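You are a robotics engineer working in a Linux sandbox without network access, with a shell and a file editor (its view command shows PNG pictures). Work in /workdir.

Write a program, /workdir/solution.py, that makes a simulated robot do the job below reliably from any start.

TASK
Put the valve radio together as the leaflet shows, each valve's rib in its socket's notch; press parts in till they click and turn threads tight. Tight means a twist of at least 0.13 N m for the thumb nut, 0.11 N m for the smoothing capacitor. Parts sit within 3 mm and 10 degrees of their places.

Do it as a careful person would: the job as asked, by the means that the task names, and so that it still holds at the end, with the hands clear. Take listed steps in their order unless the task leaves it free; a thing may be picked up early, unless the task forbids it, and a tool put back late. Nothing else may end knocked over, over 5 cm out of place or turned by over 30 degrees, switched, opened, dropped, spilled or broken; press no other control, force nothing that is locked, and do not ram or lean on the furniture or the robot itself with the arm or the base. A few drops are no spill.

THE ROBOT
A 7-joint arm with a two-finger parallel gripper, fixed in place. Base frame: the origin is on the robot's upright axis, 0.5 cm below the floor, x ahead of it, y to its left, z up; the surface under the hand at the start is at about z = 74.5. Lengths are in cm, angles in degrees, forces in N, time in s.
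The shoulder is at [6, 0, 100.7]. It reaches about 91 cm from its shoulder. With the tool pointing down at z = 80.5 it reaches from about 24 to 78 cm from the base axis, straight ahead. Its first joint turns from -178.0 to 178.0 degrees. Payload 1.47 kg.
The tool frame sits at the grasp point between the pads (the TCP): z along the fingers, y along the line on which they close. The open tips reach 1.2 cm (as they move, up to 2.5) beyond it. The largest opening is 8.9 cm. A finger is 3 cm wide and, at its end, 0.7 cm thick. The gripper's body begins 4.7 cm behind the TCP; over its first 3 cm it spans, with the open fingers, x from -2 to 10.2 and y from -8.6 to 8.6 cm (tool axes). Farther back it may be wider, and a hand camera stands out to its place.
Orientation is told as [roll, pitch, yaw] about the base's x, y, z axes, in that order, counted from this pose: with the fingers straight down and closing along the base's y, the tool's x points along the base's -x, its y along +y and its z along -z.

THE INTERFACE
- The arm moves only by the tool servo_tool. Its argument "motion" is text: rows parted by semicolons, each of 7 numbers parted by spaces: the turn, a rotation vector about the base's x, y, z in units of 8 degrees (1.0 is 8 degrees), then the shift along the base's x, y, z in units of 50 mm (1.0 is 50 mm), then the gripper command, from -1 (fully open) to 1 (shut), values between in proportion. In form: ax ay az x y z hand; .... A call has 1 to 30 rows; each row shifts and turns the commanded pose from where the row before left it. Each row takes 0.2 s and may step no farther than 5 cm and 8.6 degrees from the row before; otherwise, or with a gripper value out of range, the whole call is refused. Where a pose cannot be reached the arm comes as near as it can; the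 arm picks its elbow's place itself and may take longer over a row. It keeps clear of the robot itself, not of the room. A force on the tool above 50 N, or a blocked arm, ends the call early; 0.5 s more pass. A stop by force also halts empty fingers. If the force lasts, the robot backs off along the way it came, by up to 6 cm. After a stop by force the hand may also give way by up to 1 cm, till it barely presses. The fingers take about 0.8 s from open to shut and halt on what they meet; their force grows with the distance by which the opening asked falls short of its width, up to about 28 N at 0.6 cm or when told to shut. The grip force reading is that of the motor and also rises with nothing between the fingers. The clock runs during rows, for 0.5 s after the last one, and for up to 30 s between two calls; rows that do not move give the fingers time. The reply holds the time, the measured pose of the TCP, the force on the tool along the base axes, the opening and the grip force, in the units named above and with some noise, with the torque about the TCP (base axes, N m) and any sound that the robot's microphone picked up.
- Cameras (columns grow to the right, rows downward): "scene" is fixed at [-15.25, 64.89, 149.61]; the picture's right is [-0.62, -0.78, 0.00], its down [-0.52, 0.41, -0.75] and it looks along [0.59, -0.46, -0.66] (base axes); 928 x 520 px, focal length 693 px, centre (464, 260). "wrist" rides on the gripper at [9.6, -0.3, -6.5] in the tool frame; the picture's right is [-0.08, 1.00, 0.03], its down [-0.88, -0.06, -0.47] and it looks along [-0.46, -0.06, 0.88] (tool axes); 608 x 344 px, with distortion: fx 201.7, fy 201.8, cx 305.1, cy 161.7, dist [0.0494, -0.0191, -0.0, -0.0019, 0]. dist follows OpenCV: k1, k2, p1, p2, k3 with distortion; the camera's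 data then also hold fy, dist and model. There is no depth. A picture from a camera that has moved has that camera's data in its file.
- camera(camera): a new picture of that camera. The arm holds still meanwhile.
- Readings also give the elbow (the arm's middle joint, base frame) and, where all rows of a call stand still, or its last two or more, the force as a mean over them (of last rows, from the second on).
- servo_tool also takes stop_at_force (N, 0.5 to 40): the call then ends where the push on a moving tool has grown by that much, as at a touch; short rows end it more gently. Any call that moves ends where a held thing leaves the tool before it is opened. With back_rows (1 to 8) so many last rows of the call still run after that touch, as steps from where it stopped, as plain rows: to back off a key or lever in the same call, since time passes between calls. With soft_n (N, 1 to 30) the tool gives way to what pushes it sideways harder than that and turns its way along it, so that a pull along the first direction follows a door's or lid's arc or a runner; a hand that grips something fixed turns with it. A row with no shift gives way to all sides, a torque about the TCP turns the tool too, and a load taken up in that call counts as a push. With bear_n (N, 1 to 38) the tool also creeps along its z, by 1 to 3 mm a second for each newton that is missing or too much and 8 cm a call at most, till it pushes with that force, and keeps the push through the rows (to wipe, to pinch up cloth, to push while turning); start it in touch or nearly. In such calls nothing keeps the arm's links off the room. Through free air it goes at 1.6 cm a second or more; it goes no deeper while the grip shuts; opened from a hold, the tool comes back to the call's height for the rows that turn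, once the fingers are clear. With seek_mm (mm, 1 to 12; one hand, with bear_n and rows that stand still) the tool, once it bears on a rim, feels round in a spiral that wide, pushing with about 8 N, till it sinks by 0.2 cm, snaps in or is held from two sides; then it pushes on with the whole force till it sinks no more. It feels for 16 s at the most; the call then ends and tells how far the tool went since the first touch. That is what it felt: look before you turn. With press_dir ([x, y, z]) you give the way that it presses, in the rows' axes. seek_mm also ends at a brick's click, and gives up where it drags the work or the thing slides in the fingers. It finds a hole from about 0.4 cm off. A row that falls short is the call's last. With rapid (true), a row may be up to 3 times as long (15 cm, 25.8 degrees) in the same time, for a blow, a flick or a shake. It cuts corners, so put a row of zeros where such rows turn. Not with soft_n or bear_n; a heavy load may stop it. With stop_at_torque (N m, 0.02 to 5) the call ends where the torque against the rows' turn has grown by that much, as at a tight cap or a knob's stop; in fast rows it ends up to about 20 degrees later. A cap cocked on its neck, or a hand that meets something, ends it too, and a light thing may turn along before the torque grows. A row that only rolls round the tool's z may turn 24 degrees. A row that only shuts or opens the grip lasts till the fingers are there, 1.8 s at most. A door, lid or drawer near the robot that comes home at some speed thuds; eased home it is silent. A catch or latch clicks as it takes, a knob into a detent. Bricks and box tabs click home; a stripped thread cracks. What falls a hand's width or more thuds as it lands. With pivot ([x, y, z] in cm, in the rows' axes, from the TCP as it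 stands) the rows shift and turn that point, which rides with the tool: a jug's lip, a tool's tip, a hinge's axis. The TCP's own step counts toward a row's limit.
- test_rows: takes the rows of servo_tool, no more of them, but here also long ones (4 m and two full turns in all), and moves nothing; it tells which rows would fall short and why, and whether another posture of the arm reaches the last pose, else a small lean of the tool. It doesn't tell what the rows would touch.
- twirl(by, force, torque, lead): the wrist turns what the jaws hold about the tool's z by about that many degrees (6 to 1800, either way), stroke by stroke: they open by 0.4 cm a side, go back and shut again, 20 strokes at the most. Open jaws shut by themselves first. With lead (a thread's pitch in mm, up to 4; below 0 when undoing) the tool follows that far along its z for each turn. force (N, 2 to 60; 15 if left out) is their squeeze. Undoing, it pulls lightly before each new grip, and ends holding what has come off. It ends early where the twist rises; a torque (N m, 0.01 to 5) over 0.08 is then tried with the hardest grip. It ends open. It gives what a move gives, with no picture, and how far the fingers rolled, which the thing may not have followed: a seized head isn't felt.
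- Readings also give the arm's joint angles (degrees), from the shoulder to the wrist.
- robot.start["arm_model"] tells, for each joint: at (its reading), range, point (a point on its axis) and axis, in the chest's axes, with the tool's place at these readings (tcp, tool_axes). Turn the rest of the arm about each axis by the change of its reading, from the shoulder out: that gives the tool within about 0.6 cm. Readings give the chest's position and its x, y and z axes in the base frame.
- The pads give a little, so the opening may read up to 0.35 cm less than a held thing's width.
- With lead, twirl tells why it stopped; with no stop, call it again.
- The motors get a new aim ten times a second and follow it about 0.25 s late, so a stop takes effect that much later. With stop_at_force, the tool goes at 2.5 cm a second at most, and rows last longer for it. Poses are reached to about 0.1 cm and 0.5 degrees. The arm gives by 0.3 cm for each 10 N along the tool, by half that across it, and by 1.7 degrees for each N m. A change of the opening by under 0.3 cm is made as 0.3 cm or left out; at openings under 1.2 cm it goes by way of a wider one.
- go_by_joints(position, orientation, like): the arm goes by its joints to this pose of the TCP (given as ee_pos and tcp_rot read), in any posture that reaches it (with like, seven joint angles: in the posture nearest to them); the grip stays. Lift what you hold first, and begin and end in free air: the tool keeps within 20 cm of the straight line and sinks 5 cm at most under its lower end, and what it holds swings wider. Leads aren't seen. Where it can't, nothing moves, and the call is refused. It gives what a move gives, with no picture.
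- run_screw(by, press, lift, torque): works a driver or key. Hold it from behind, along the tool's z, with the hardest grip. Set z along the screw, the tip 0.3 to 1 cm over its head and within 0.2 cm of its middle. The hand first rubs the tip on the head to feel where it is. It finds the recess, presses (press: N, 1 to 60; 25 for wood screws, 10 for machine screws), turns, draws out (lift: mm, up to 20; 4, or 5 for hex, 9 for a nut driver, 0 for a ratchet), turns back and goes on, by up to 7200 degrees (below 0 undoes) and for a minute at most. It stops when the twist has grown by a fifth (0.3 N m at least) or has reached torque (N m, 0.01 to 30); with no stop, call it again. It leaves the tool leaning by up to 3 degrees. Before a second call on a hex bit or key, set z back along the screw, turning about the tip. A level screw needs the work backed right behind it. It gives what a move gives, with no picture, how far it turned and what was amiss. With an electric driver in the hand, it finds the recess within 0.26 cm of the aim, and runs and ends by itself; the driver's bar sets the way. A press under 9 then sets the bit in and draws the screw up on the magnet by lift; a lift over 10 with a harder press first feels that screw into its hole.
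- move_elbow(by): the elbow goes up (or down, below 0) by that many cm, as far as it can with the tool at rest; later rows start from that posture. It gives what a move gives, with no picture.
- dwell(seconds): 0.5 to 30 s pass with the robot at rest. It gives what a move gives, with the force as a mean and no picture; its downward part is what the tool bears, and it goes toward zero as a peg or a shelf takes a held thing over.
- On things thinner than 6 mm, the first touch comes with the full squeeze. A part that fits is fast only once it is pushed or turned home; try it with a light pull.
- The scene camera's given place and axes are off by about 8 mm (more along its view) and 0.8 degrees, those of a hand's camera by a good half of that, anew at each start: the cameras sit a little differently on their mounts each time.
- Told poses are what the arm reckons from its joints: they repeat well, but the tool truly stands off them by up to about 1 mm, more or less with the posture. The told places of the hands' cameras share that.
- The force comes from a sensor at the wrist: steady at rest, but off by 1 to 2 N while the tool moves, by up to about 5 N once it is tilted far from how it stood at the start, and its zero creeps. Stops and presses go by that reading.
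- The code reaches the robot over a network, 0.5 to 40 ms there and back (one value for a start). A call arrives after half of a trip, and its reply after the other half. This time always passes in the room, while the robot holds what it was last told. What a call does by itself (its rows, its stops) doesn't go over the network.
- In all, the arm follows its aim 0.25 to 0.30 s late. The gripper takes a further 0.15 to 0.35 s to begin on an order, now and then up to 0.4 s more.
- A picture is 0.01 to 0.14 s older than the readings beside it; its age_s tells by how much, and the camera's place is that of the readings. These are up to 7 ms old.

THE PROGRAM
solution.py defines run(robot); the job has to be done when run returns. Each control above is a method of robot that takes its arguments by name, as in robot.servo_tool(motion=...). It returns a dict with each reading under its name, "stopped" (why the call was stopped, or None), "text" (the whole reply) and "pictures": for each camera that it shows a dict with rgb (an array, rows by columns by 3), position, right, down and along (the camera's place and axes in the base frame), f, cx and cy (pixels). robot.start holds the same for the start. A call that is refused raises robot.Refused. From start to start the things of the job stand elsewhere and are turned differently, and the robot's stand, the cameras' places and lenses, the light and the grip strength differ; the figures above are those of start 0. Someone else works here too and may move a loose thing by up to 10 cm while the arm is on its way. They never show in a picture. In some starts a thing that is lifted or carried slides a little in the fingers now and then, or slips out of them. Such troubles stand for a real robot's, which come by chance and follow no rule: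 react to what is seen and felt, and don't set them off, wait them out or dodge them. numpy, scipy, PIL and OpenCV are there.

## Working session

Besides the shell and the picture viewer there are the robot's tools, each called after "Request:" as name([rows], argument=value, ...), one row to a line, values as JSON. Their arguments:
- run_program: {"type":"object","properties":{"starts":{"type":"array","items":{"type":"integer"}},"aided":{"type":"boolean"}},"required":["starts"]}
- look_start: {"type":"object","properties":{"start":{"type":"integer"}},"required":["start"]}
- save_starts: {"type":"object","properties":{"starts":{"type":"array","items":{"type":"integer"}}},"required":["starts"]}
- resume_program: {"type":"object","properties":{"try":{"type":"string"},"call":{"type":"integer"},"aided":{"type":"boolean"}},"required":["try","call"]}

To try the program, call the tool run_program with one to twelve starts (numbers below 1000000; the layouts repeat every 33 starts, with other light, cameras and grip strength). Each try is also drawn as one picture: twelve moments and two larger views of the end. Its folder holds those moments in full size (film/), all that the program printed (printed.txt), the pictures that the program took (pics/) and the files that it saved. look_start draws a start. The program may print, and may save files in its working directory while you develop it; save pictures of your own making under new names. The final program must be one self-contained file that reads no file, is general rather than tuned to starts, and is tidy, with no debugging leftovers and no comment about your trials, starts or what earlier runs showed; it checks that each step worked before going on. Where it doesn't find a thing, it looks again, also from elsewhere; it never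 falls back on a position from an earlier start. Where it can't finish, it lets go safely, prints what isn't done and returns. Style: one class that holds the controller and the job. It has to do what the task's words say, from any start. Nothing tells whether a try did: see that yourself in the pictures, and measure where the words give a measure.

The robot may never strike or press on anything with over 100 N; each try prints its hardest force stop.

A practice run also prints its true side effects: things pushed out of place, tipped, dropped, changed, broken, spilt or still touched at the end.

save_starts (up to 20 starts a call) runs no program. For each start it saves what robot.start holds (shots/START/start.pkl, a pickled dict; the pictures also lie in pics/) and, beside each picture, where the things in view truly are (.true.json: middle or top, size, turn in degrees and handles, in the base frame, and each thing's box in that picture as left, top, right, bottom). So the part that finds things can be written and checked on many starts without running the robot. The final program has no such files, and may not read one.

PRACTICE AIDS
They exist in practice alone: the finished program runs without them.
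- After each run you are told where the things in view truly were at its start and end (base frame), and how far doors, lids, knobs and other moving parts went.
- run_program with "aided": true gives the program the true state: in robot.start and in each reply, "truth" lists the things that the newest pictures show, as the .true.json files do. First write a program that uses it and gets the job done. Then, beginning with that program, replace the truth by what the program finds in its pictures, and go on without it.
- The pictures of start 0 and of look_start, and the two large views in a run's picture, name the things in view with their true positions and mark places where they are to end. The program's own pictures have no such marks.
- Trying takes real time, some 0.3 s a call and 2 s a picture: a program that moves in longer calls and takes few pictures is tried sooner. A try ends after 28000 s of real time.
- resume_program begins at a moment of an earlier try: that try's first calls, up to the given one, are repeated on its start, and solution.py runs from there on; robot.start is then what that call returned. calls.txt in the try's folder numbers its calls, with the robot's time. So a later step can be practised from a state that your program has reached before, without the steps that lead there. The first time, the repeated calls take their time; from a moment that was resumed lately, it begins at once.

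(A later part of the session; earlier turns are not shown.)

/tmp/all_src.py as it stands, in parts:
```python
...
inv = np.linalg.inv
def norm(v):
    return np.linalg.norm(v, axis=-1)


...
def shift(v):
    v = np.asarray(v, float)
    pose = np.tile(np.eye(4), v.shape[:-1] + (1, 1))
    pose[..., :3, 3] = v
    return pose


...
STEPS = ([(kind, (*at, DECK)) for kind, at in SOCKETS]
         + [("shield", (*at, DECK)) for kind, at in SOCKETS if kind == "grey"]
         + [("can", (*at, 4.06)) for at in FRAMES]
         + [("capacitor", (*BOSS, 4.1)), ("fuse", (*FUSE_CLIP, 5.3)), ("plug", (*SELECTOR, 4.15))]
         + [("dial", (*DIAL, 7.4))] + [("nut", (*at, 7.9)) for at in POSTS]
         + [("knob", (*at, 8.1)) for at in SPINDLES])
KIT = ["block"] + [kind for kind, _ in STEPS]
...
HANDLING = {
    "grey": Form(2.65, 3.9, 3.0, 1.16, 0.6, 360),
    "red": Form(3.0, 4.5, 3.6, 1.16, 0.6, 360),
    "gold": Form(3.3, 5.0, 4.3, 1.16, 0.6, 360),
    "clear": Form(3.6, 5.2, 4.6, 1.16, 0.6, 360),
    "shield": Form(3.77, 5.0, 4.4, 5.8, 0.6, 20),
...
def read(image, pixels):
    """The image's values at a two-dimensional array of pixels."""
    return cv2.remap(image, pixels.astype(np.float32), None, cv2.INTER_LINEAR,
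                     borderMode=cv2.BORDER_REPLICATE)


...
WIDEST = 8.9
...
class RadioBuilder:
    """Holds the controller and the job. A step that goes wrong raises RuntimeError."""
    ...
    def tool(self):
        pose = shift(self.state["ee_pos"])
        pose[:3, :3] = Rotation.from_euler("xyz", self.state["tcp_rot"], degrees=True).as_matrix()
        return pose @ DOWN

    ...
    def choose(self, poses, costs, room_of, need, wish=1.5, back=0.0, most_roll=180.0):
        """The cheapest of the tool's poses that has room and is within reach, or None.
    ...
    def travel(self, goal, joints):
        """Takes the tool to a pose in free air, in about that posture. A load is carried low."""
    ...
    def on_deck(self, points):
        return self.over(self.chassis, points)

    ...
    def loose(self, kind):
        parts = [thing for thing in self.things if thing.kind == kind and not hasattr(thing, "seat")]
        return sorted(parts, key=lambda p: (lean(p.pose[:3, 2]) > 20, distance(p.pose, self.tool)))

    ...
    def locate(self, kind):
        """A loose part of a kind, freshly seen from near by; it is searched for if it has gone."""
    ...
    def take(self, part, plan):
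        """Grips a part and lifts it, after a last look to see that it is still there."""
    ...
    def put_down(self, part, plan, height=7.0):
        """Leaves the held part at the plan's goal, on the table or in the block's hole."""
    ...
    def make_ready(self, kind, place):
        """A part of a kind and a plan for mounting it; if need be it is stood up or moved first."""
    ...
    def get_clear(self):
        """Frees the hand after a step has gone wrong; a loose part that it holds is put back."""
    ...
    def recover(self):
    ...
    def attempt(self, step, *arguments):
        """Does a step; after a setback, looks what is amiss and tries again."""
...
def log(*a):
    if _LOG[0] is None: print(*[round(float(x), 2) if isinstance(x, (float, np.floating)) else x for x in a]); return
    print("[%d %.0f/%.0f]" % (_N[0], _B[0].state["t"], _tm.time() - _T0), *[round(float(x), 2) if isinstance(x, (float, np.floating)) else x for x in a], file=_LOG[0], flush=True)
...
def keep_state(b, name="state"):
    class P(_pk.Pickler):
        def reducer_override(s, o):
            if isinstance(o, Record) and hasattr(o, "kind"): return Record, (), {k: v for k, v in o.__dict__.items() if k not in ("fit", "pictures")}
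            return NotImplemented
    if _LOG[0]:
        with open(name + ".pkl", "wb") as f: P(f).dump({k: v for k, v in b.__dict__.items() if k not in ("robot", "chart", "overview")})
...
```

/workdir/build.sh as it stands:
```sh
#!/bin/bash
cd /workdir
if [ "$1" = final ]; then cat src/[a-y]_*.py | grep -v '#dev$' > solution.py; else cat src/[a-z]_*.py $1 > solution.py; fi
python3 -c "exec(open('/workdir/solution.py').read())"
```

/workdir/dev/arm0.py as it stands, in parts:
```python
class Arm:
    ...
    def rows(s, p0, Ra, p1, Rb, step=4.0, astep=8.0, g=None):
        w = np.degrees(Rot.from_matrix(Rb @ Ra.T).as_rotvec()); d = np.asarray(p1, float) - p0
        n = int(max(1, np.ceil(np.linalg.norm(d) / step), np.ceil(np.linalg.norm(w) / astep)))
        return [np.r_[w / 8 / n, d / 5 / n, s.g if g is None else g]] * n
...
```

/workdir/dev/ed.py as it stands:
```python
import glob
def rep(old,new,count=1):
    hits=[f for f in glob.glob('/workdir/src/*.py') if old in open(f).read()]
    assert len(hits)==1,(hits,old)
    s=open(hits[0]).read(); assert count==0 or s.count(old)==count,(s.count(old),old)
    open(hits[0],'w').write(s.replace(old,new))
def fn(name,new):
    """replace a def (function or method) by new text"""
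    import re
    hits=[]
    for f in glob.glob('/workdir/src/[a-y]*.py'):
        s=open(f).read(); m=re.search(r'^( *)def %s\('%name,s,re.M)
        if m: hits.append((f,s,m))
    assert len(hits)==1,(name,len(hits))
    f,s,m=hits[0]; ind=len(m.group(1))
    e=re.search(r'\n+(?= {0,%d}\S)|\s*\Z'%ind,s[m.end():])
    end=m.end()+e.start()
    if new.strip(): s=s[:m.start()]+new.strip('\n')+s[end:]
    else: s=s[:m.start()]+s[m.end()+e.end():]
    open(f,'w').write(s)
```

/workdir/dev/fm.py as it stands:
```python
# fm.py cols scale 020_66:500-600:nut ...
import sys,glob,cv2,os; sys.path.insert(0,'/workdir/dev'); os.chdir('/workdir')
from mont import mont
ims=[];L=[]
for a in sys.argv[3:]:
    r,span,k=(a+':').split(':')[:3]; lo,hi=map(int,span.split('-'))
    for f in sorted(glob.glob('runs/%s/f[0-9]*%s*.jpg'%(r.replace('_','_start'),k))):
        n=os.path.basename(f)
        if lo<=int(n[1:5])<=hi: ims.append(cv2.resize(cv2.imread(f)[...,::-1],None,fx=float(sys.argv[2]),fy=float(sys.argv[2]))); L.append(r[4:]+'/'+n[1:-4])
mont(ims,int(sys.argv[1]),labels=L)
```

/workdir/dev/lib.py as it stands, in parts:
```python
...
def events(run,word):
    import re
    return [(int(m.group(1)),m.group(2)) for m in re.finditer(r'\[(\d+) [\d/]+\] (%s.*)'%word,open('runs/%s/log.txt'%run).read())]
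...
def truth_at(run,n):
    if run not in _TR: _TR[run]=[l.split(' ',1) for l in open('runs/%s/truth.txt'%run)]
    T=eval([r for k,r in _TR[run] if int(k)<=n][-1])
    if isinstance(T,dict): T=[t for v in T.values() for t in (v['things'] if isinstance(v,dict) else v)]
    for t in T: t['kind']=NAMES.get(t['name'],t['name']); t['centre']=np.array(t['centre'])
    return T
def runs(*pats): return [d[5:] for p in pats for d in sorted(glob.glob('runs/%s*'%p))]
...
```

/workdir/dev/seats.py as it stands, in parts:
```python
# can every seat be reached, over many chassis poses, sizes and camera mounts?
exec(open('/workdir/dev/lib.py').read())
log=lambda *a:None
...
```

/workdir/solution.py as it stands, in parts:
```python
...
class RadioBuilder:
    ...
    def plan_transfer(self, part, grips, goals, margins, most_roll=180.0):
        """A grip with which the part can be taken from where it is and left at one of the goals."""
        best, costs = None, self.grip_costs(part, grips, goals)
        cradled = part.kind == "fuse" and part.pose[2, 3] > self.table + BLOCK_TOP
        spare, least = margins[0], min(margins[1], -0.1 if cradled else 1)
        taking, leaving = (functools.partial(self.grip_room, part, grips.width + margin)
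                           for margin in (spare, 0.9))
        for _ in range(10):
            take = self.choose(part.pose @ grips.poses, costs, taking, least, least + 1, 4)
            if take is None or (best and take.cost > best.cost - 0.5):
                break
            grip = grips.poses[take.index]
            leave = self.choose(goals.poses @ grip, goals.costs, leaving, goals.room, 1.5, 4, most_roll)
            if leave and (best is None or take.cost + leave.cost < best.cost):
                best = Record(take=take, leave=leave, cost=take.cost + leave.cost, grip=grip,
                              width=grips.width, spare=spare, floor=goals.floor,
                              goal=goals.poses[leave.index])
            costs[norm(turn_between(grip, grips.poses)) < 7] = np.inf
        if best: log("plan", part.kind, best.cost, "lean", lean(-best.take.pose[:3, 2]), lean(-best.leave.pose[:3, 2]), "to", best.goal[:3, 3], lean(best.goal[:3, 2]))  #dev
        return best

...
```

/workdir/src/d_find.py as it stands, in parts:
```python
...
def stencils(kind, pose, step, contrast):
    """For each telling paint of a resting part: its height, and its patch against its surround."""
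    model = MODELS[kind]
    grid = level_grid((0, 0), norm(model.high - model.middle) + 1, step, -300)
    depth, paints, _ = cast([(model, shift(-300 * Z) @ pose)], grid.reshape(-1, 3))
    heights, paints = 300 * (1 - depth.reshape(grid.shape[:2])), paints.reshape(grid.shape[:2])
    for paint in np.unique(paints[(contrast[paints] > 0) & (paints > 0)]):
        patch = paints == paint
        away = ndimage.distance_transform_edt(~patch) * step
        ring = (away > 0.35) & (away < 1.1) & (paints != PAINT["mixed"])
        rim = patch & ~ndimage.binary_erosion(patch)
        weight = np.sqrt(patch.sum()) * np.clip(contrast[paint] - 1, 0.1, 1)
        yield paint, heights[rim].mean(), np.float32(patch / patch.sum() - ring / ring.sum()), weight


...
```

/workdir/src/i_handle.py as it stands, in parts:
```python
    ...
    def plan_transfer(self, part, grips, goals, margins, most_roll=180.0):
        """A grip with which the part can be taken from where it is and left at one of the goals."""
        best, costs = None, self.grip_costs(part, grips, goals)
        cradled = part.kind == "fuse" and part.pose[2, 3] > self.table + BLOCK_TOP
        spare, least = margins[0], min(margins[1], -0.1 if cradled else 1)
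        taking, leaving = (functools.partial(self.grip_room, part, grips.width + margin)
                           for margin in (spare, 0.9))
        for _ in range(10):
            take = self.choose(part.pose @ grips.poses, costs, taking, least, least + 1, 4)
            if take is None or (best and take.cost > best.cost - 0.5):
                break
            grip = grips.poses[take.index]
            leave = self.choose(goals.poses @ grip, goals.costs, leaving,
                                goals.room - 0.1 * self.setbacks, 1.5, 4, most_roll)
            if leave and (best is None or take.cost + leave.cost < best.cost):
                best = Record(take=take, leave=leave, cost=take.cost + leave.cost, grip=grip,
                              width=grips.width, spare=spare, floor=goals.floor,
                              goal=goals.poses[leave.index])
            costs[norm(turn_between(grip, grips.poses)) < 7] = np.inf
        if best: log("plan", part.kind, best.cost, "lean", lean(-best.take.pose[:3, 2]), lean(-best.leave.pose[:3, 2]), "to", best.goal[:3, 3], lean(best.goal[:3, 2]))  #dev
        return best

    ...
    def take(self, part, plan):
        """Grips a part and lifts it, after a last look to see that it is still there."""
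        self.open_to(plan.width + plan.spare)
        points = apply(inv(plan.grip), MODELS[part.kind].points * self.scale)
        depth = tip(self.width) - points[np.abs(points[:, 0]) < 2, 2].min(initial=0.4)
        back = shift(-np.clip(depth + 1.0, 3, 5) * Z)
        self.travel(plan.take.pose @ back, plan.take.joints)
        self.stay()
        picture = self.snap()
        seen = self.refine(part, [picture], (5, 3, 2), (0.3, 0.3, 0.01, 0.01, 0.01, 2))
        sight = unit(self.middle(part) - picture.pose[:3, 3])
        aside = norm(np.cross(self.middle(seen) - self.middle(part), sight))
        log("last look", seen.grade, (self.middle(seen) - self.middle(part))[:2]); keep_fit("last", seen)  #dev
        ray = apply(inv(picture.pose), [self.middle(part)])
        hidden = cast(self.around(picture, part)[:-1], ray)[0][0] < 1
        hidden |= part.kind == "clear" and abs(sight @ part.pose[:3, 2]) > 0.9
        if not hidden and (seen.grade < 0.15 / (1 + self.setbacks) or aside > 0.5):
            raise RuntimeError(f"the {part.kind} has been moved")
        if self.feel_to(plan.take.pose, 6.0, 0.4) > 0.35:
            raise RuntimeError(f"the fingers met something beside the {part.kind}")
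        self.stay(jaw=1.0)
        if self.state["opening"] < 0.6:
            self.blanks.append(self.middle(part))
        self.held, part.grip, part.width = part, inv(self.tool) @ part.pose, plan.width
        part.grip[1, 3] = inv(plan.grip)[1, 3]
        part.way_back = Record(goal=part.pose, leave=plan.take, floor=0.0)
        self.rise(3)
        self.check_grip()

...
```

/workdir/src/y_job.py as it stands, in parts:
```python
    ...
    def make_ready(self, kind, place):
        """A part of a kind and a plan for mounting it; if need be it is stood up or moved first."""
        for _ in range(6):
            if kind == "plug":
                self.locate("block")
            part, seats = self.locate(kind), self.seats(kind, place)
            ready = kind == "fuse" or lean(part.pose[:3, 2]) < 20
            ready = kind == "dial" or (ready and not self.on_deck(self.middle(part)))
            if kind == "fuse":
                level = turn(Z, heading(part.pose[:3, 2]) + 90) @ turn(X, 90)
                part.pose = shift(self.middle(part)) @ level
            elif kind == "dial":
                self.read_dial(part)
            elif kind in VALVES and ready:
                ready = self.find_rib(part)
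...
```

```bash
cd /workdir && cat > /tmp/e.py <<'E'
exec(open('/workdir/dev/ed.py').read())
rep('''            leave = self.choose(goals.poses @ grip, goals.costs, leaving,
                                goals.room - 0.1 * self.setbacks, 1.5, 4, most_roll)
''','''            leave = self.choose(goals.poses @ grip, goals.costs, leaving, goals.room, 1.5, 4,
                                most_roll)
''')
rep('''        for _ in range(6):
            if kind == "plug":
                self.locate("block")
            part, seats = self.locate(kind), self.seats(kind, place)
''','''        for detours in range(6):
            if kind == "plug":
                self.locate("block")
            part, seats = self.locate(kind), self.seats(kind, place)
            seats.room -= 0.2 * max(detours - 1, 0)
''')
rep('''        yield paint, heights[rim].mean(), np.float32(patch / patch.sum() - ring / ring.sum()), weight
''','''        stencil = np.float32(patch / patch.sum() - ring / max(ring.sum(), 1))
        yield paint, heights[rim].mean(), stencil, weight
''')
E
python3 /tmp/e.py
cat > dev/exp2.py <<'E'

def _drop_test():
    """Lets parts fall on the way, and only finds and takes them again."""
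    import traceback
    PLAN = dict(shield=5, knob=4, nut=3, fuse=4, plug=2, clear=2)
    def step(self, kind, place):
        part, plan = self.make_ready(kind, place); self.take(part, plan)
        if not self.due:
            self.put_down(part, part.way_back, 2.5); log("DONE", kind, True, 0.0); return
        rows_of = self.run_rows
        def run_rows(rows, jaw=None, **o):
            at = self.tool[:3, 3] + np.cumsum([r[3:] for r in rows], 0)
            k = int(self.dice.random() ** 1.3 * (~self.on_deck(at)).sum())
            del self.run_rows; self.due -= 1
            if k: rows_of(rows[:k])
            log("DROP", self.held.kind, self.tool[:3, 3] - self.table * Z)
            rows_of([r / 3 for r in rows[k:k + 3]] + [np.zeros(6)] * 3, jaw=1 - 2 * min(self.held.width + 0.7, WIDEST) / WIDEST)
            raise RuntimeError("dropped on purpose")
        self.run_rows = run_rows
        try: self.travel(shift((HANDLING[kind].entry + 2.5) * Z) @ plan.leave.pose, plan.leave.joints)
        finally: self.__dict__.pop("run_rows", None)
    def build(self):
        self.attempt(self.find_chassis); self.attempt(self.survey); self.unknown_height = 0.0
        for kind, self.due in PLAN.items():
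            self.failures, self.setbacks = [], 0
            twin = self.loose(kind)[1:]
            for t in twin: t.seat, t.place = inv(self.chassis.pose) @ t.pose, None
            while True:
                try:
                    if self.setbacks: self.recover()
                    step(self, kind, dict(STEPS)[kind]); break
                except Exception as e:
                    log("TROUBLE", e, [(f.name, f.lineno) for f in traceback.extract_tb(e.__traceback__)][2:]); keep_state(self, "t%04d" % _N[0])
                    self.setbacks += 1
                    if "on purpose" in str(e): self.setbacks, self.failures = 1, []
                    if self.setbacks > 4 or not isinstance(e, RuntimeError):
                        log("GIVE UP", kind, repr(e))
                        if isinstance(e, LookupError): KIT.remove(kind)
                        try: self.get_clear()
                        except Exception: pass
                        break
    RadioBuilder.build = build
_drop_test()
E
./build.sh dev/exp2.py
```

```text
(no output)
```

Request:
run_program(starts=[216,224,225,226,227,228,229], aided=true)

```text
start 216: the program ran to its end; ended at 3049 s after 1889 calls; force stops 0; side effects: gram fuse on the floor; picture: runs/033_start216/film.png
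truly, at the start (base frame, cm): radio chassis middle [47.8, -11.1, 79.3], turned -85.0 degrees; round shield middle [37.6, 16.0, 77.9], turned -142.0 degrees; round shield middle [71.5, 1.2, 77.9], turned 19.0 degrees; dial plate middle [48.8, -48.3, 76.2], turned 11.0 degrees; grey radio valve middle [72.5, 22.9, 76.0], turned -105.0 degrees; grey radio valve middle [62.6, 16.2, 75.9], turned 180.0 degrees; red radio valve middle [39.5, 32.4, 76.1], turned -79.0 degrees; gold radio valve middle [68.2, -7.9, 76.3], turned -42.0 degrees; clear radio valve middle [51.2, 28.4, 76.4], turned 11.0 degrees; square coil can middle [37.9, 26.2, 76.2], turned 110.0 degrees; cream knob middle [45.4, 16.0, 75.6], turned -139.0 degrees; thumb nut middle [60.4, -15.3, 75.3], turned -65.0 degrees; square coil can middle [56.8, 15.0, 76.2], turned 74.0 degrees; cream knob middle [49.4, 19.4, 75.6], turned -171.0 degrees; thumb nut middle [68.8, -35.5, 75.3], turned 30.0 degrees; smoothing capacitor middle [66.1, -26.2, 76.1], turned -119.0 degrees
truly, at the end (base frame, cm): radio chassis middle [47.4, -10.4, 79.3], turned -84.0 degrees; round shield middle [37.6, 16.0, 77.9], turned -142.0 degrees; round shield middle [45.5, 41.5, 77.9], turned 3.0 degrees; dial plate middle [48.8, -48.3, 76.2], turned 12.0 degrees; grey radio valve middle [72.5, 22.9, 76.0], turned -105.0 degrees; grey radio valve middle [62.9, 16.2, 75.9], turned -179.0 degrees; red radio valve middle [39.3, 33.0, 76.1], turned -68.0 degrees; gold radio valve middle [68.2, -7.9, 76.3], turned -42.0 degrees; clear radio valve middle [50.1, 27.0, 78.9], turned -165.0 degrees; square coil can middle [37.7, 26.3, 76.2], turned 110.0 degrees; cream knob middle [45.4, 16.0, 75.6], turned -139.0 degrees; thumb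 nut middle [63.0, 6.1, 75.3], turned -70.0 degrees; square coil can middle [59.0, 15.2, 76.2], turned 122.0 degrees; cream knob middle [61.2, 28.4, 75.6], turned 122.0 degrees; thumb nut middle [68.8, -35.5, 75.3], turned 30.0 degrees; smoothing capacitor middle [66.1, -26.2, 76.1], turned -119.0 degrees
real 2245 cpu 344

start 224: the program ran to its end; ended at 2674 s after 1686 calls; force stops 0; side effects: none; picture: runs/033_start224/film.png
truly, at the start (base frame, cm): radio chassis middle [41.9, 22.9, 79.0], turned -56.0 degrees; round shield middle [25.9, 56.7, 77.7], turned -26.0 degrees; round shield middle [21.1, 31.2, 77.7], turned -23.0 degrees; dial plate middle [64.9, -5.4, 75.9], turned 61.0 degrees; grey radio valve middle [47.3, 47.7, 75.7], turned -44.0 degrees; grey radio valve middle [46.3, 65.3, 75.7], turned 169.0 degrees; red radio valve middle [39.4, 50.5, 75.9], turned -67.0 degrees; gold radio valve middle [18.4, 67.9, 76.1], turned 44.0 degrees; clear radio valve middle [31.2, 45.5, 76.2], turned -134.0 degrees; square coil can middle [21.9, 36.2, 77.4], turned -76.0 degrees; cream knob middle [49.2, -7.0, 75.5], turned -33.0 degrees; thumb nut middle [37.3, 64.0, 75.2], turned -66.0 degrees; square coil can middle [20.7, 44.5, 76.0], turned 27.0 degrees; cream knob middle [37.2, 56.4, 75.5], turned 106.0 degrees; thumb nut middle [48.1, -1.2, 75.2], turned -179.0 degrees; smoothing capacitor middle [52.3, 38.4, 75.9], turned 104.0 degrees
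truly, at the end (base frame, cm): radio chassis middle [41.9, 22.9, 79.0], turned -56.0 degrees; round shield middle [26.5, 57.2, 77.7], turned -23.0 degrees; round shield middle [17.4, 49.9, 76.4], turned -1.0 degrees; dial plate middle [71.5, -20.0, 75.9], turned 62.0 degrees; grey radio valve middle [47.3, 47.7, 75.7], turned -44.0 degrees; grey radio valve middle [46.3, 65.3, 75.7], turned 169.0 degrees; red radio valve middle [39.4, 50.5, 75.9], turned -67.0 degrees; gold radio valve middle [18.4, 67.9, 76.1], turned 44.0 degrees; clear radio valve middle [62.0, -12.1, 78.6], turned 115.0 degrees; square coil can middle [20.9, 33.6, 76.0], turned 1.0 degrees; cream knob middle [49.2, -7.0, 75.5], turned -33.0 degrees; thumb nut middle [37.3, 64.0, 75.2], turned -66.0 degrees; square coil can middle [20.7, 44.2, 76.0], turned 22.0 degrees; cream knob middle [59.5, 27.8, 75.5], turned -49.0 degrees; thumb nut middle [50.1, 5.0, 75.5], turned -32.0 degrees; smoothing capacitor middle [52.3, 38.4, 75.9], turned 104.0 degrees
real 2011 cpu 277

start 225: the program ran to its end; ended at 2065 s after 1318 calls; force stops 0; side effects: none; picture: runs/033_start225/film.png
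truly, at the start (base frame, cm): radio chassis middle [42.7, 22.4, 79.0], turned -48.0 degrees; round shield middle [15.4, 51.4, 77.7], turned -100.0 degrees; round shield middle [9.2, 51.3, 77.7], turned -57.0 degrees; dial plate middle [72.2, -5.7, 76.0], turned 50.0 degrees; grey radio valve middle [17.2, 63.6, 75.8], turned -123.0 degrees; grey radio valve middle [45.0, 55.6, 75.8], turned 139.0 degrees; red radio valve middle [41.6, 46.8, 75.9], turned 144.0 degrees; gold radio valve middle [58.5, 30.2, 76.2], turned -27.0 degrees; clear radio valve middle [40.4, 68.3, 76.2], turned 79.0 degrees; square coil can middle [18.2, 43.5, 76.0], turned -54.0 degrees; cream knob middle [9.6, 39.3, 75.5], turned 15.0 degrees; thumb nut middle [59.0, -15.6, 75.2], turned 160.0 degrees; square coil can middle [25.5, 46.6, 76.0], turned 112.0 degrees; cream knob middle [43.6, 2.7, 75.5], turned -109.0 degrees; thumb nut middle [47.6, 40.4, 75.2], turned 86.0 degrees; smoothing capacitor middle [64.1, 21.6, 75.9], turned 74.0 degrees
truly, at the end (base frame, cm): radio chassis middle [42.8, 22.4, 79.0], turned -48.0 degrees; round shield middle [25.1, 57.5, 77.7], turned 128.0 degrees; round shield middle [9.2, 51.3, 77.7], turned -57.0 degrees; dial plate middle [72.2, -5.7, 76.0], turned 50.0 degrees; grey radio valve middle [17.2, 63.6, 75.8], turned -123.0 degrees; grey radio valve middle [45.0, 55.6, 75.8], turned 139.0 degrees; red radio valve middle [41.6, 46.8, 75.9], turned 144.0 degrees; gold radio valve middle [58.5, 30.2, 76.2], turned -27.0 degrees; clear radio valve middle [25.0, 37.4, 78.7], turned 88.0 degrees; square coil can middle [18.0, 44.1, 76.0], turned -50.0 degrees; cream knob middle [-4.7, 55.0, 75.5], turned -150.0 degrees; thumb nut middle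 [59.0, -15.6, 75.2], turned 160.0 degrees; square coil can middle [25.5, 46.7, 76.0], turned 112.0 degrees; cream knob middle [43.6, 2.7, 75.5], turned -109.0 degrees; thumb nut middle [32.9, 47.4, 75.2], turned 106.0 degrees; smoothing capacitor middle [64.1, 21.6, 75.9], turned 74.0 degrees
real 1594 cpu 168

start 226: the program ran to its end; ended at 3339 s after 2019 calls; force stops 0; side effects: none; picture: runs/033_start226/film.png
truly, at the start (base frame, cm): radio chassis middle [38.4, 21.2, 78.9], turned -84.0 degrees; round shield middle [27.9, 62.4, 77.6], turned -19.0 degrees; round shield middle [29.0, 53.9, 77.6], turned -13.0 degrees; dial plate middle [40.3, -18.4, 76.1], turned -163.0 degrees; grey radio valve middle [24.3, 17.6, 75.8], turned 35.0 degrees; grey radio valve middle [63.7, 49.3, 75.8], turned -173.0 degrees; red radio valve middle [52.3, 35.9, 75.9], turned -40.0 degrees; gold radio valve middle [28.8, 42.0, 76.1], turned 90.0 degrees; clear radio valve middle [56.1, 15.8, 76.2], turned 15.0 degrees; square coil can middle [42.2, 63.5, 76.0], turned -5.0 degrees; cream knob middle [26.6, 7.6, 75.5], turned -88.0 degrees; thumb nut middle [29.0, -1.8, 75.1], turned 41.0 degrees; square coil can middle [38.5, 50.9, 76.0], turned -18.0 degrees; cream knob middle [24.2, 54.1, 75.5], turned -11.0 degrees; thumb nut middle [38.8, 54.9, 75.1], turned 43.0 degrees; smoothing capacitor middle [54.0, 4.3, 75.9], turned -19.0 degrees
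truly, at the end (base frame, cm): radio chassis middle [38.4, 21.2, 78.9], turned -84.0 degrees; round shield middle [26.2, 64.7, 77.6], turned -31.0 degrees; round shield middle [38.5, 43.8, 77.6], turned 90.0 degrees; dial plate middle [40.3, -18.5, 76.1], turned -163.0 degrees; grey radio valve middle [24.3, 17.6, 75.8], turned 35.0 degrees; grey radio valve middle [63.7, 49.3, 75.8], turned -173.0 degrees; red radio valve middle [52.3, 35.9, 75.9], turned -40.0 degrees; gold radio valve middle [28.4, 40.5, 76.0], turned -94.0 degrees; clear radio valve middle [46.4, 3.4, 76.1], turned -92.0 degrees; square coil can middle [42.2, 63.5, 76.0], turned -5.0 degrees; cream knob middle [26.6, 7.6, 75.5], turned -88.0 degrees; thumb nut middle [29.0, -1.8, 75.1], turned 41.0 degrees; square coil can middle [38.5, 50.9, 76.0], turned -17.0 degrees; cream knob middle [27.3, 50.8, 75.8], turned 104.0 degrees; thumb nut middle [46.5, 46.7, 75.1], turned 79.0 degrees; smoothing capacitor middle [54.4, 5.4, 75.9], turned 70.0 degrees
real 2465 cpu 331

start 227: the program ran to its end; ended at 2518 s after 1579 calls; force stops 0; side effects: none; picture: runs/033_start227/film.png
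truly, at the start (base frame, cm): radio chassis middle [41.4, 5.8, 78.1], turned -98.0 degrees; round shield middle [60.3, 34.5, 76.7], turned 151.0 degrees; round shield middle [35.6, 42.3, 76.7], turned 53.0 degrees; dial plate middle [41.4, -34.1, 74.9], turned 155.0 degrees; grey radio valve middle [61.5, 24.6, 74.7], turned 109.0 degrees; grey radio valve middle [41.9, 48.0, 74.7], turned -49.0 degrees; red radio valve middle [58.5, 16.8, 74.8], turned 77.0 degrees; gold radio valve middle [50.4, 27.2, 75.1], turned 99.0 degrees; clear radio valve middle [36.4, 30.9, 75.1], turned -151.0 degrees; square coil can middle [51.6, 42.5, 74.9], turned -97.0 degrees; cream knob middle [25.6, -27.4, 74.4], turned -56.0 degrees; thumb nut middle [53.4, 35.5, 74.0], turned 57.0 degrees; square coil can middle [65.1, 44.1, 74.9], turned 122.0 degrees; cream knob middle [30.6, 33.1, 74.4], turned -73.0 degrees; thumb nut middle [44.3, -41.3, 74.0], turned -10.0 degrees; smoothing capacitor middle [56.0, -11.1, 74.8], turned -79.0 degrees
truly, at the end (base frame, cm): radio chassis middle [41.4, 5.8, 78.1], turned -98.0 degrees; round shield middle [29.9, -48.7, 75.3], turned 178.0 degrees; round shield middle [35.6, 42.3, 76.7], turned 53.0 degrees; dial plate middle [42.5, -44.0, 73.7], turned 139.0 degrees; grey radio valve middle [61.5, 24.5, 74.7], turned 113.0 degrees; grey radio valve middle [41.9, 48.0, 74.7], turned -49.0 degrees; red radio valve middle [58.5, 16.8, 74.8], turned 77.0 degrees; gold radio valve middle [50.3, 27.5, 75.1], turned 97.0 degrees; clear radio valve middle [42.7, 28.8, 77.7], turned -173.0 degrees; square coil can middle [51.6, 42.5, 74.9], turned -97.0 degrees; thumb nut middle [53.4, 35.5, 74.0], turned 57.0 degrees; square coil can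 middle [65.1, 44.1, 74.9], turned 122.0 degrees; cream knob middle [30.6, 33.1, 74.4], turned -73.0 degrees; thumb nut middle [39.1, -15.0, 74.4], turned 25.0 degrees; smoothing capacitor middle [60.4, -11.3, 74.8], turned 0.0 degrees; voltage link middle [39.7, -23.3, 75.8], turned 72.0 degrees
real 1889 cpu 231

start 228: the program ran to its end; ended at 2657 s after 1660 calls; force stops 0; side effects: none; picture: runs/033_start228/film.png
truly, at the start (base frame, cm): radio chassis middle [41.9, 8.0, 79.0], turned -102.0 degrees; round shield middle [43.8, 29.8, 77.6], turned -11.0 degrees; round shield middle [32.5, 31.2, 77.6], turned -12.0 degrees; dial plate middle [32.6, -26.8, 75.7], turned -14.0 degrees; grey radio valve middle [62.3, 15.1, 75.5], turned -99.0 degrees; grey radio valve middle [47.0, 56.0, 75.5], turned 55.0 degrees; red radio valve middle [70.1, 52.5, 75.7], turned 107.0 degrees; gold radio valve middle [58.0, 31.2, 75.9], turned 109.0 degrees; clear radio valve middle [41.4, 43.8, 76.0], turned -53.0 degrees; square coil can middle [41.1, 36.8, 75.8], turned -4.0 degrees; cream knob middle [75.2, 40.7, 75.2], turned 55.0 degrees; thumb nut middle [27.0, -34.3, 74.9], turned 66.0 degrees; square coil can middle [59.2, 44.4, 75.8], turned 51.0 degrees; cream knob middle [65.9, 21.1, 75.2], turned 2.0 degrees; thumb nut middle [28.3, 9.4, 74.9], turned 5.0 degrees; smoothing capacitor middle [21.2, -14.7, 75.7], turned 136.0 degrees
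truly, at the end (base frame, cm): 
real 1989 cpu 309

start 229: the program ran to its end; ended at 2422 s after 1505 calls; force stops 0; side effects: none; picture: runs/033_start229/film.png
truly, at the start (base frame, cm): radio chassis middle [38.9, 14.6, 79.2], turned -81.0 degrees; round shield middle [29.3, 64.1, 77.9], turned -149.0 degrees; round shield middle [29.0, 55.3, 77.9], turned 78.0 degrees; dial plate middle [41.5, -21.9, 76.2], turned 11.0 degrees; grey radio valve middle [37.7, 45.6, 75.9], turned -175.0 degrees; grey radio valve middle [50.7, 39.1, 75.9], turned -144.0 degrees; red radio valve middle [20.9, 53.6, 76.0], turned -144.0 degrees; gold radio valve middle [30.5, 39.9, 76.2], turned 62.0 degrees; clear radio valve middle [43.8, 50.1, 76.3], turned -167.0 degrees; square coil can middle [42.1, 38.4, 76.1], turned -174.0 degrees; cream knob middle [29.3, 46.7, 75.6], turned 158.0 degrees; thumb nut middle [44.0, -29.9, 75.3], turned 168.0 degrees; square coil can middle [54.3, 20.6, 76.1], turned 0.0 degrees; cream knob middle [51.3, 51.3, 75.6], turned 176.0 degrees; thumb nut middle [57.6, 0.4, 75.3], turned 167.0 degrees; smoothing capacitor middle [56.4, 13.8, 76.0], turned -152.0 degrees
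truly, at the end (base frame, cm): radio chassis middle [38.9, 14.6, 79.2], turned -82.0 degrees; round shield middle [29.3, 64.1, 77.9], turned -149.0 degrees; round shield middle [59.0, -10.3, 77.9], turned -160.0 degrees; dial plate middle [40.1, -40.7, 76.2], turned -87.0 degrees; grey radio valve middle [31.2, 46.4, 76.0], turned -17.0 degrees; grey radio valve middle [50.7, 39.1, 75.9], turned -144.0 degrees; red radio valve middle [20.8, 53.7, 76.0], turned -143.0 degrees; gold radio valve middle [29.3, 41.0, 76.2], turned 104.0 degrees; clear radio valve middle [41.4, 54.6, 78.8], turned -125.0 degrees; square coil can middle [41.9, 43.0, 76.1], turned 124.0 degrees; cream knob middle [28.7, 46.8, 75.6], turned 154.0 degrees; square coil can middle [54.3, 20.6, 76.1], turned 0.0 degrees; cream knob middle [54.5, -41.5, 75.6], turned -127.0 degrees; thumb nut middle [57.6, 0.4, 75.3], turned 167.0 degrees; smoothing capacitor middle [56.4, 13.8, 76.0], turned -152.0 degrees; radio leaflet middle [72.5, 33.5, 87.5], turned -98.0 degrees
real 1827 cpu 207
```

```bash
cd /workdir && ./build.sh; cat > dev/drops.py <<'E'
exec(open('/workdir/dev/lib.py').read())
import re
tot=collections.Counter()
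for run in runs(*sys.argv[1:]):
    ev=sorted(events(run,'DROP ')+events(run,'TROUBLE')+events(run,'GIVE UP')+events(run,'DONE')+events(run,'stock'),key=lambda e:e[0]); cur=None; out=[]
    def close(n,how):
        global cur
        if cur:
            tot[cur[1],how]+=1
            if cur[2] or how!='ok' or n-cur[0]>110: out.append('%s@%d-%d %s: %s'%(cur[1],cur[0],n,how,'; '.join(cur[2])))
        cur=None
    for n,t in ev:
        w=t.split()
        if w[0]=='DROP': close(n,'ok'); cur=[n,w[1],[]]
        elif w[0]=='DONE': close(n,'ok')
        elif w[0]=='GIVE': close(n,'LOST')
        elif w[0]=='stock' and cur:
            p=np.array(re.search(r'\[(.*?)\]',t).group(1).split(),float); T=[norm(x['centre']-p) for x in truth_at(run,n) if x['kind']==w[1]]
            if min(T+[99])>2: cur[2].append('%d false? %s %s (%.0f,%.0f)'%(n,w[1],w[2],*p[:2]))
        elif w[0]=='TROUBLE' and cur and 'purpose' not in t: cur[2].append('%d %s'%(n,re.sub(r'\b(the|as it|should be|is|a move was stopped:) ','',t[8:].split(' [(')[0])[:34]))
    print('==',run); [print('  ',o) for o in out]
print(sorted(tot.items()))
E
python3 dev/drops.py 033
```

```text
== 033_start216
   knob@518-677 ok: 
   fuse@894-1436 LOST: 1017 false? fuse 0.35 (59,-26); 1033 fuse not in fingers should be; 1108 false? fuse 0.23 (59,-25); 1124 fuse not in fingers should be; 1239 false? fuse 0.26 (59,-23); 1255 fuse not in fingers should be; 1402 false? fuse 0.25 (41,-31); 1430 false? fuse 0.22 (65,-26); 1436 there no way to grip fuse
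   plug@1516-1715 LOST: 1532 false? plug 0.67 (42,-45); 1610 something in way of plug; 1625 false? plug 0.56 (45,-35); 1650 plug not in fingers should be; 1680 plug not in fingers should be; 1715 plug not in fingers should be
== 033_start224
   shield@187-258 ok: 214 shield has been moved
   shield@316-411 ok: 372 shield has been moved
   shield@411-485 LOST: 437 shield has been moved; 452 shield has been moved; 469 shield has been moved; 485 shield has been moved
   nut@784-880 LOST: 800 false? nut 0.61 (58,-9); 829 fingers met something beside nut; 845 fingers met something beside nut; 863 fingers met something beside nut; 880 fingers met something beside nut
   fuse@896-937 ok: 924 false? fuse 0.34 (53,1)
   fuse@937-973 ok: 959 false? fuse 0.34 (53,1)
   fuse@973-1115 LOST: 995 false? fuse 0.33 (53,2); 1008 stopped in row 3: held thing left ; 1030 false? fuse 0.33 (51,3); 1043 stopped in row 3: held thing left ; 1064 false? fuse 0.36 (52,2); 1077 stopped in row 3: held thing left ; 1104 false? fuse 0.26 (62,2); 1115 fingers met something beside fuse
   plug@1187-1317 ok: 1203 false? plug 0.75 (59,-17)
   plug@1317-1463 ok: 1333 false? plug 0.63 (72,-12)
   clear@1570-1686 ok: 1617 false? fuse 0.34 (53,24)
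== 033_start225
   shield@297-374 ok: 319 false? shield 0.35 (39,35)
   shield@374-453 ok: 408 shield has been moved
   fuse@912-985 LOST: 934 false? fuse 0.36 (55,3); 940 there no way to grip fuse; 956 fingers met something beside fuse; 974 fingers met something beside fuse; 985 there no way to grip fuse
   plug@1055-1097 ok: 1077 false? plug 0.79 (66,1)
   plug@1097-1138 ok: 1113 false? plug 0.73 (66,1)
== 033_start226
   shield@209-309 ok: 266 shield has been moved
   shield@360-554 ok: 489 shield has been moved
   knob@698-1223 LOST: 853 knob does not stay put; 972 knob does not stay put; 1102 knob does not stay put; 1223 knob does not stay put
   fuse@1403-1443 ok: 1427 false? fuse 0.36 (30,-1)
   fuse@1443-1481 ok: 1466 false? fuse 0.3 (30,-1)
   fuse@1481-1520 ok: 1504 false? fuse 0.31 (31,-2)
   fuse@1520-1563 ok: 1543 false? fuse 0.27 (31,-1)
   plug@1632-1668 ok: 1648 false? plug 0.67 (46,-7)
   plug@1668-1786 ok: 1684 false? plug 0.66 (37,-15)
   clear@1897-2017 LOST: 1947 fingers met something beside clear; 1958 there no way to grip clear; 1969 there no way to grip clear; 1995 false? clear 0.51 (49,9); 2017 fingers met something beside clear
== 033_start227
   shield@290-363 ok: 323 shield has been moved
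   shield@363-462 ok: 416 fingers met something beside shiel
   knob@579-727 ok: 632 false? knob 0.29 (41,-31)
   nut@812-903 LOST: 828 false? plug 0.71 (26,-16); 852 fingers met something beside nut; 868 fingers met something beside nut; 885 fingers met something beside nut; 903 fingers met something beside nut
   fuse@918-982 ok: 967 false? fuse 0.37 (34,-20)
   fuse@982-1126 LOST: 1004 false? fuse 0.29 (46,-13); 1024 fuse not in fingers should be; 1047 false? fuse 0.28 (48,-34); 1082 fingers met something beside fuse; 1104 fingers met something beside fuse; 1126 fingers met something beside fuse
   plug@1180-1291 ok: 1196 false? plug 0.75 (49,-42); 1238 fingers met something beside plug
   plug@1291-1420 ok: 1307 false? plug 0.66 (45,-22)
== 033_start228
   shield@264-550 LOST: 550 shield was not found
   fuse@973-1117 ok: 1016 false? fuse 0.3 (31,9); 1103 false? fuse 0.32 (61,-23)
   fuse@1117-1153 ok: 1139 false? fuse 0.41 (61,-23)
   fuse@1153-1189 ok: 1175 false? fuse 0.4 (61,-23)
   fuse@1189-1229 ok: 1211 false? fuse 0.38 (61,-23)
   plug@1384-1443 ok: 1400 false? plug 0.86 (42,-16)
   plug@1443-1483 ok: 1459 false? plug 0.82 (39,-21)
   clear@1530-1586 ok: 1552 false? clear 0.43 (45,50)
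   clear@1586-1660 ok: 1608 false? clear 0.68 (49,39)
== 033_start229
   shield@107-186 ok: 146 shield has been moved
   shield@255-351 ok: 281 shield has been moved; 296 shield has been moved; 311 shield has been moved
   shield@351-435 ok: 398 shield has been moved
   shield@435-527 ok: 482 shield has been moved
   knob@542-639 ok: 564 false? knob 0.67 (42,34)
   nut@836-998 LOST: 852 false? nut 0.66 (34,-21); 897 false? nut 0.46 (37,-48); 914 fingers met something beside nut; 939 nut not in fingers should be; 968 nut not in fingers should be; 998 nut not in fingers should be
   fuse@1021-1059 ok: 1044 false? fuse 0.36 (36,-8)
   fuse@1059-1140 LOST: 1081 false? fuse 0.33 (37,-4); 1092 fingers met something beside fuse; 1108 fingers met something beside fuse; 1124 fingers met something beside fuse; 1140 fingers met something beside fuse
   plug@1210-1296 ok: 1226 false? plug 0.73 (32,-20)
   plug@1296-1336 ok: 1312 false? plug 0.79 (43,-12)
[(('clear', 'LOST'), 1), (('clear', 'ok'), 13), (('fuse', 'LOST'), 5), (('fuse', 'ok'), 12), (('knob', 'LOST'), 1), (('knob', 'ok'), 26), (('nut', 'LOST'), 3), (('nut', 'ok'), 14), (('plug', 'LOST'), 1), (('plug', 'ok'), 12), (('shield', 'LOST'), 2), (('shield', 'ok'), 32)]
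```

```bash
cd /workdir && rm -f v/m.png; python3 dev/fm.py 8 0.55 033_224:208-214:shield 033_224:366-372:shield 033_224:431-452:shield 033_225:402-408:shield 033_226:260-266:shield 033_226:483-489:shield 033_227:317-323:shield 033_229:140-146:shield 033_229:275-281:shield 033_229:392-398:shield 033_229:476-482:shield; grep -h -B1 "shield has been moved" runs/033*/log.txt | grep "last look" | cut -d']' -f2 | tr '\n' ';'
```

```text
 last look 0.05 [ 0.01 -0.09; last look 0.0 [-0.15  0.1 ; last look 0.05 [-0.07  0.11; last look 0.04 [-0.05  0.19; last look 0.01 [-0.06  0.14; last look 0.01 [0.02 0.13; last look 0.03 [ 0.02 -0.02; last look 0.0 [0.12 0.01; last look 0.06 [-0.09 -0.05; last look 0.0 [0.06 0.1 ; last look 0.0 [-0.12 -0.18; last look 0.03 [ 0.11 -0.  ; last look 0.0 [ 0.02 -0.  ; last look 0.02 [-0.02  0.01; last look 0.0 [-0.02 -0.22; last look 0.04 [-0.03  0.12;
```

View /workdir/v/m.png

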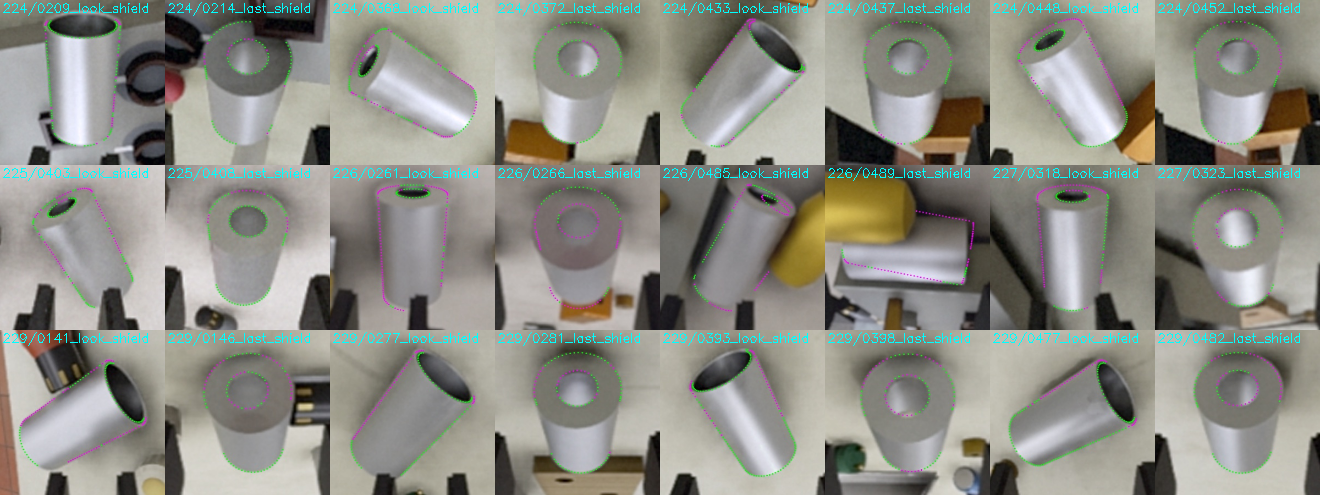

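```bash
cd /workdir && cat > /tmp/e.py <<'E'
exec(open('/workdir/dev/ed.py').read())
rep('''        hidden |= part.kind == "clear" and abs(sight @ part.pose[:3, 2]) > 0.9
        if not hidden and (seen.grade < 0.15 / (1 + self.setbacks) or aside > 0.5):
''','''        seen_through = part.kind in ("clear", "shield") and abs(sight[:2] @ part.pose[:2, 2]) > 0.7
        amiss = seen.grade < 0.15 / (1 + self.setbacks) or aside > 0.5
        if amiss and not hidden and not seen_through:
''')
E
python3 /tmp/e.py; rm -f v/m.png; python3 dev/fm.py 9 0.5 033_216:1017-1017:look 033_216:1108-1108:look 033_216:1402-1402:look 033_224:924-924:look 033_224:995-1006:fuse 033_224:1104-1104:look 033_225:934-955:fuse 033_226:1427-1427:look 033_227:1004-1021:fuse 033_227:1047-1047:look 033_227:1075-1081:fuse 033_229:1081-1091:fuse 033_224:800-800:look 033_229:852-852:look 033_227:845-852:nut 033_216:1640-1650:plug 033_226:1940-1947:clear
```

```text
(no output)
```

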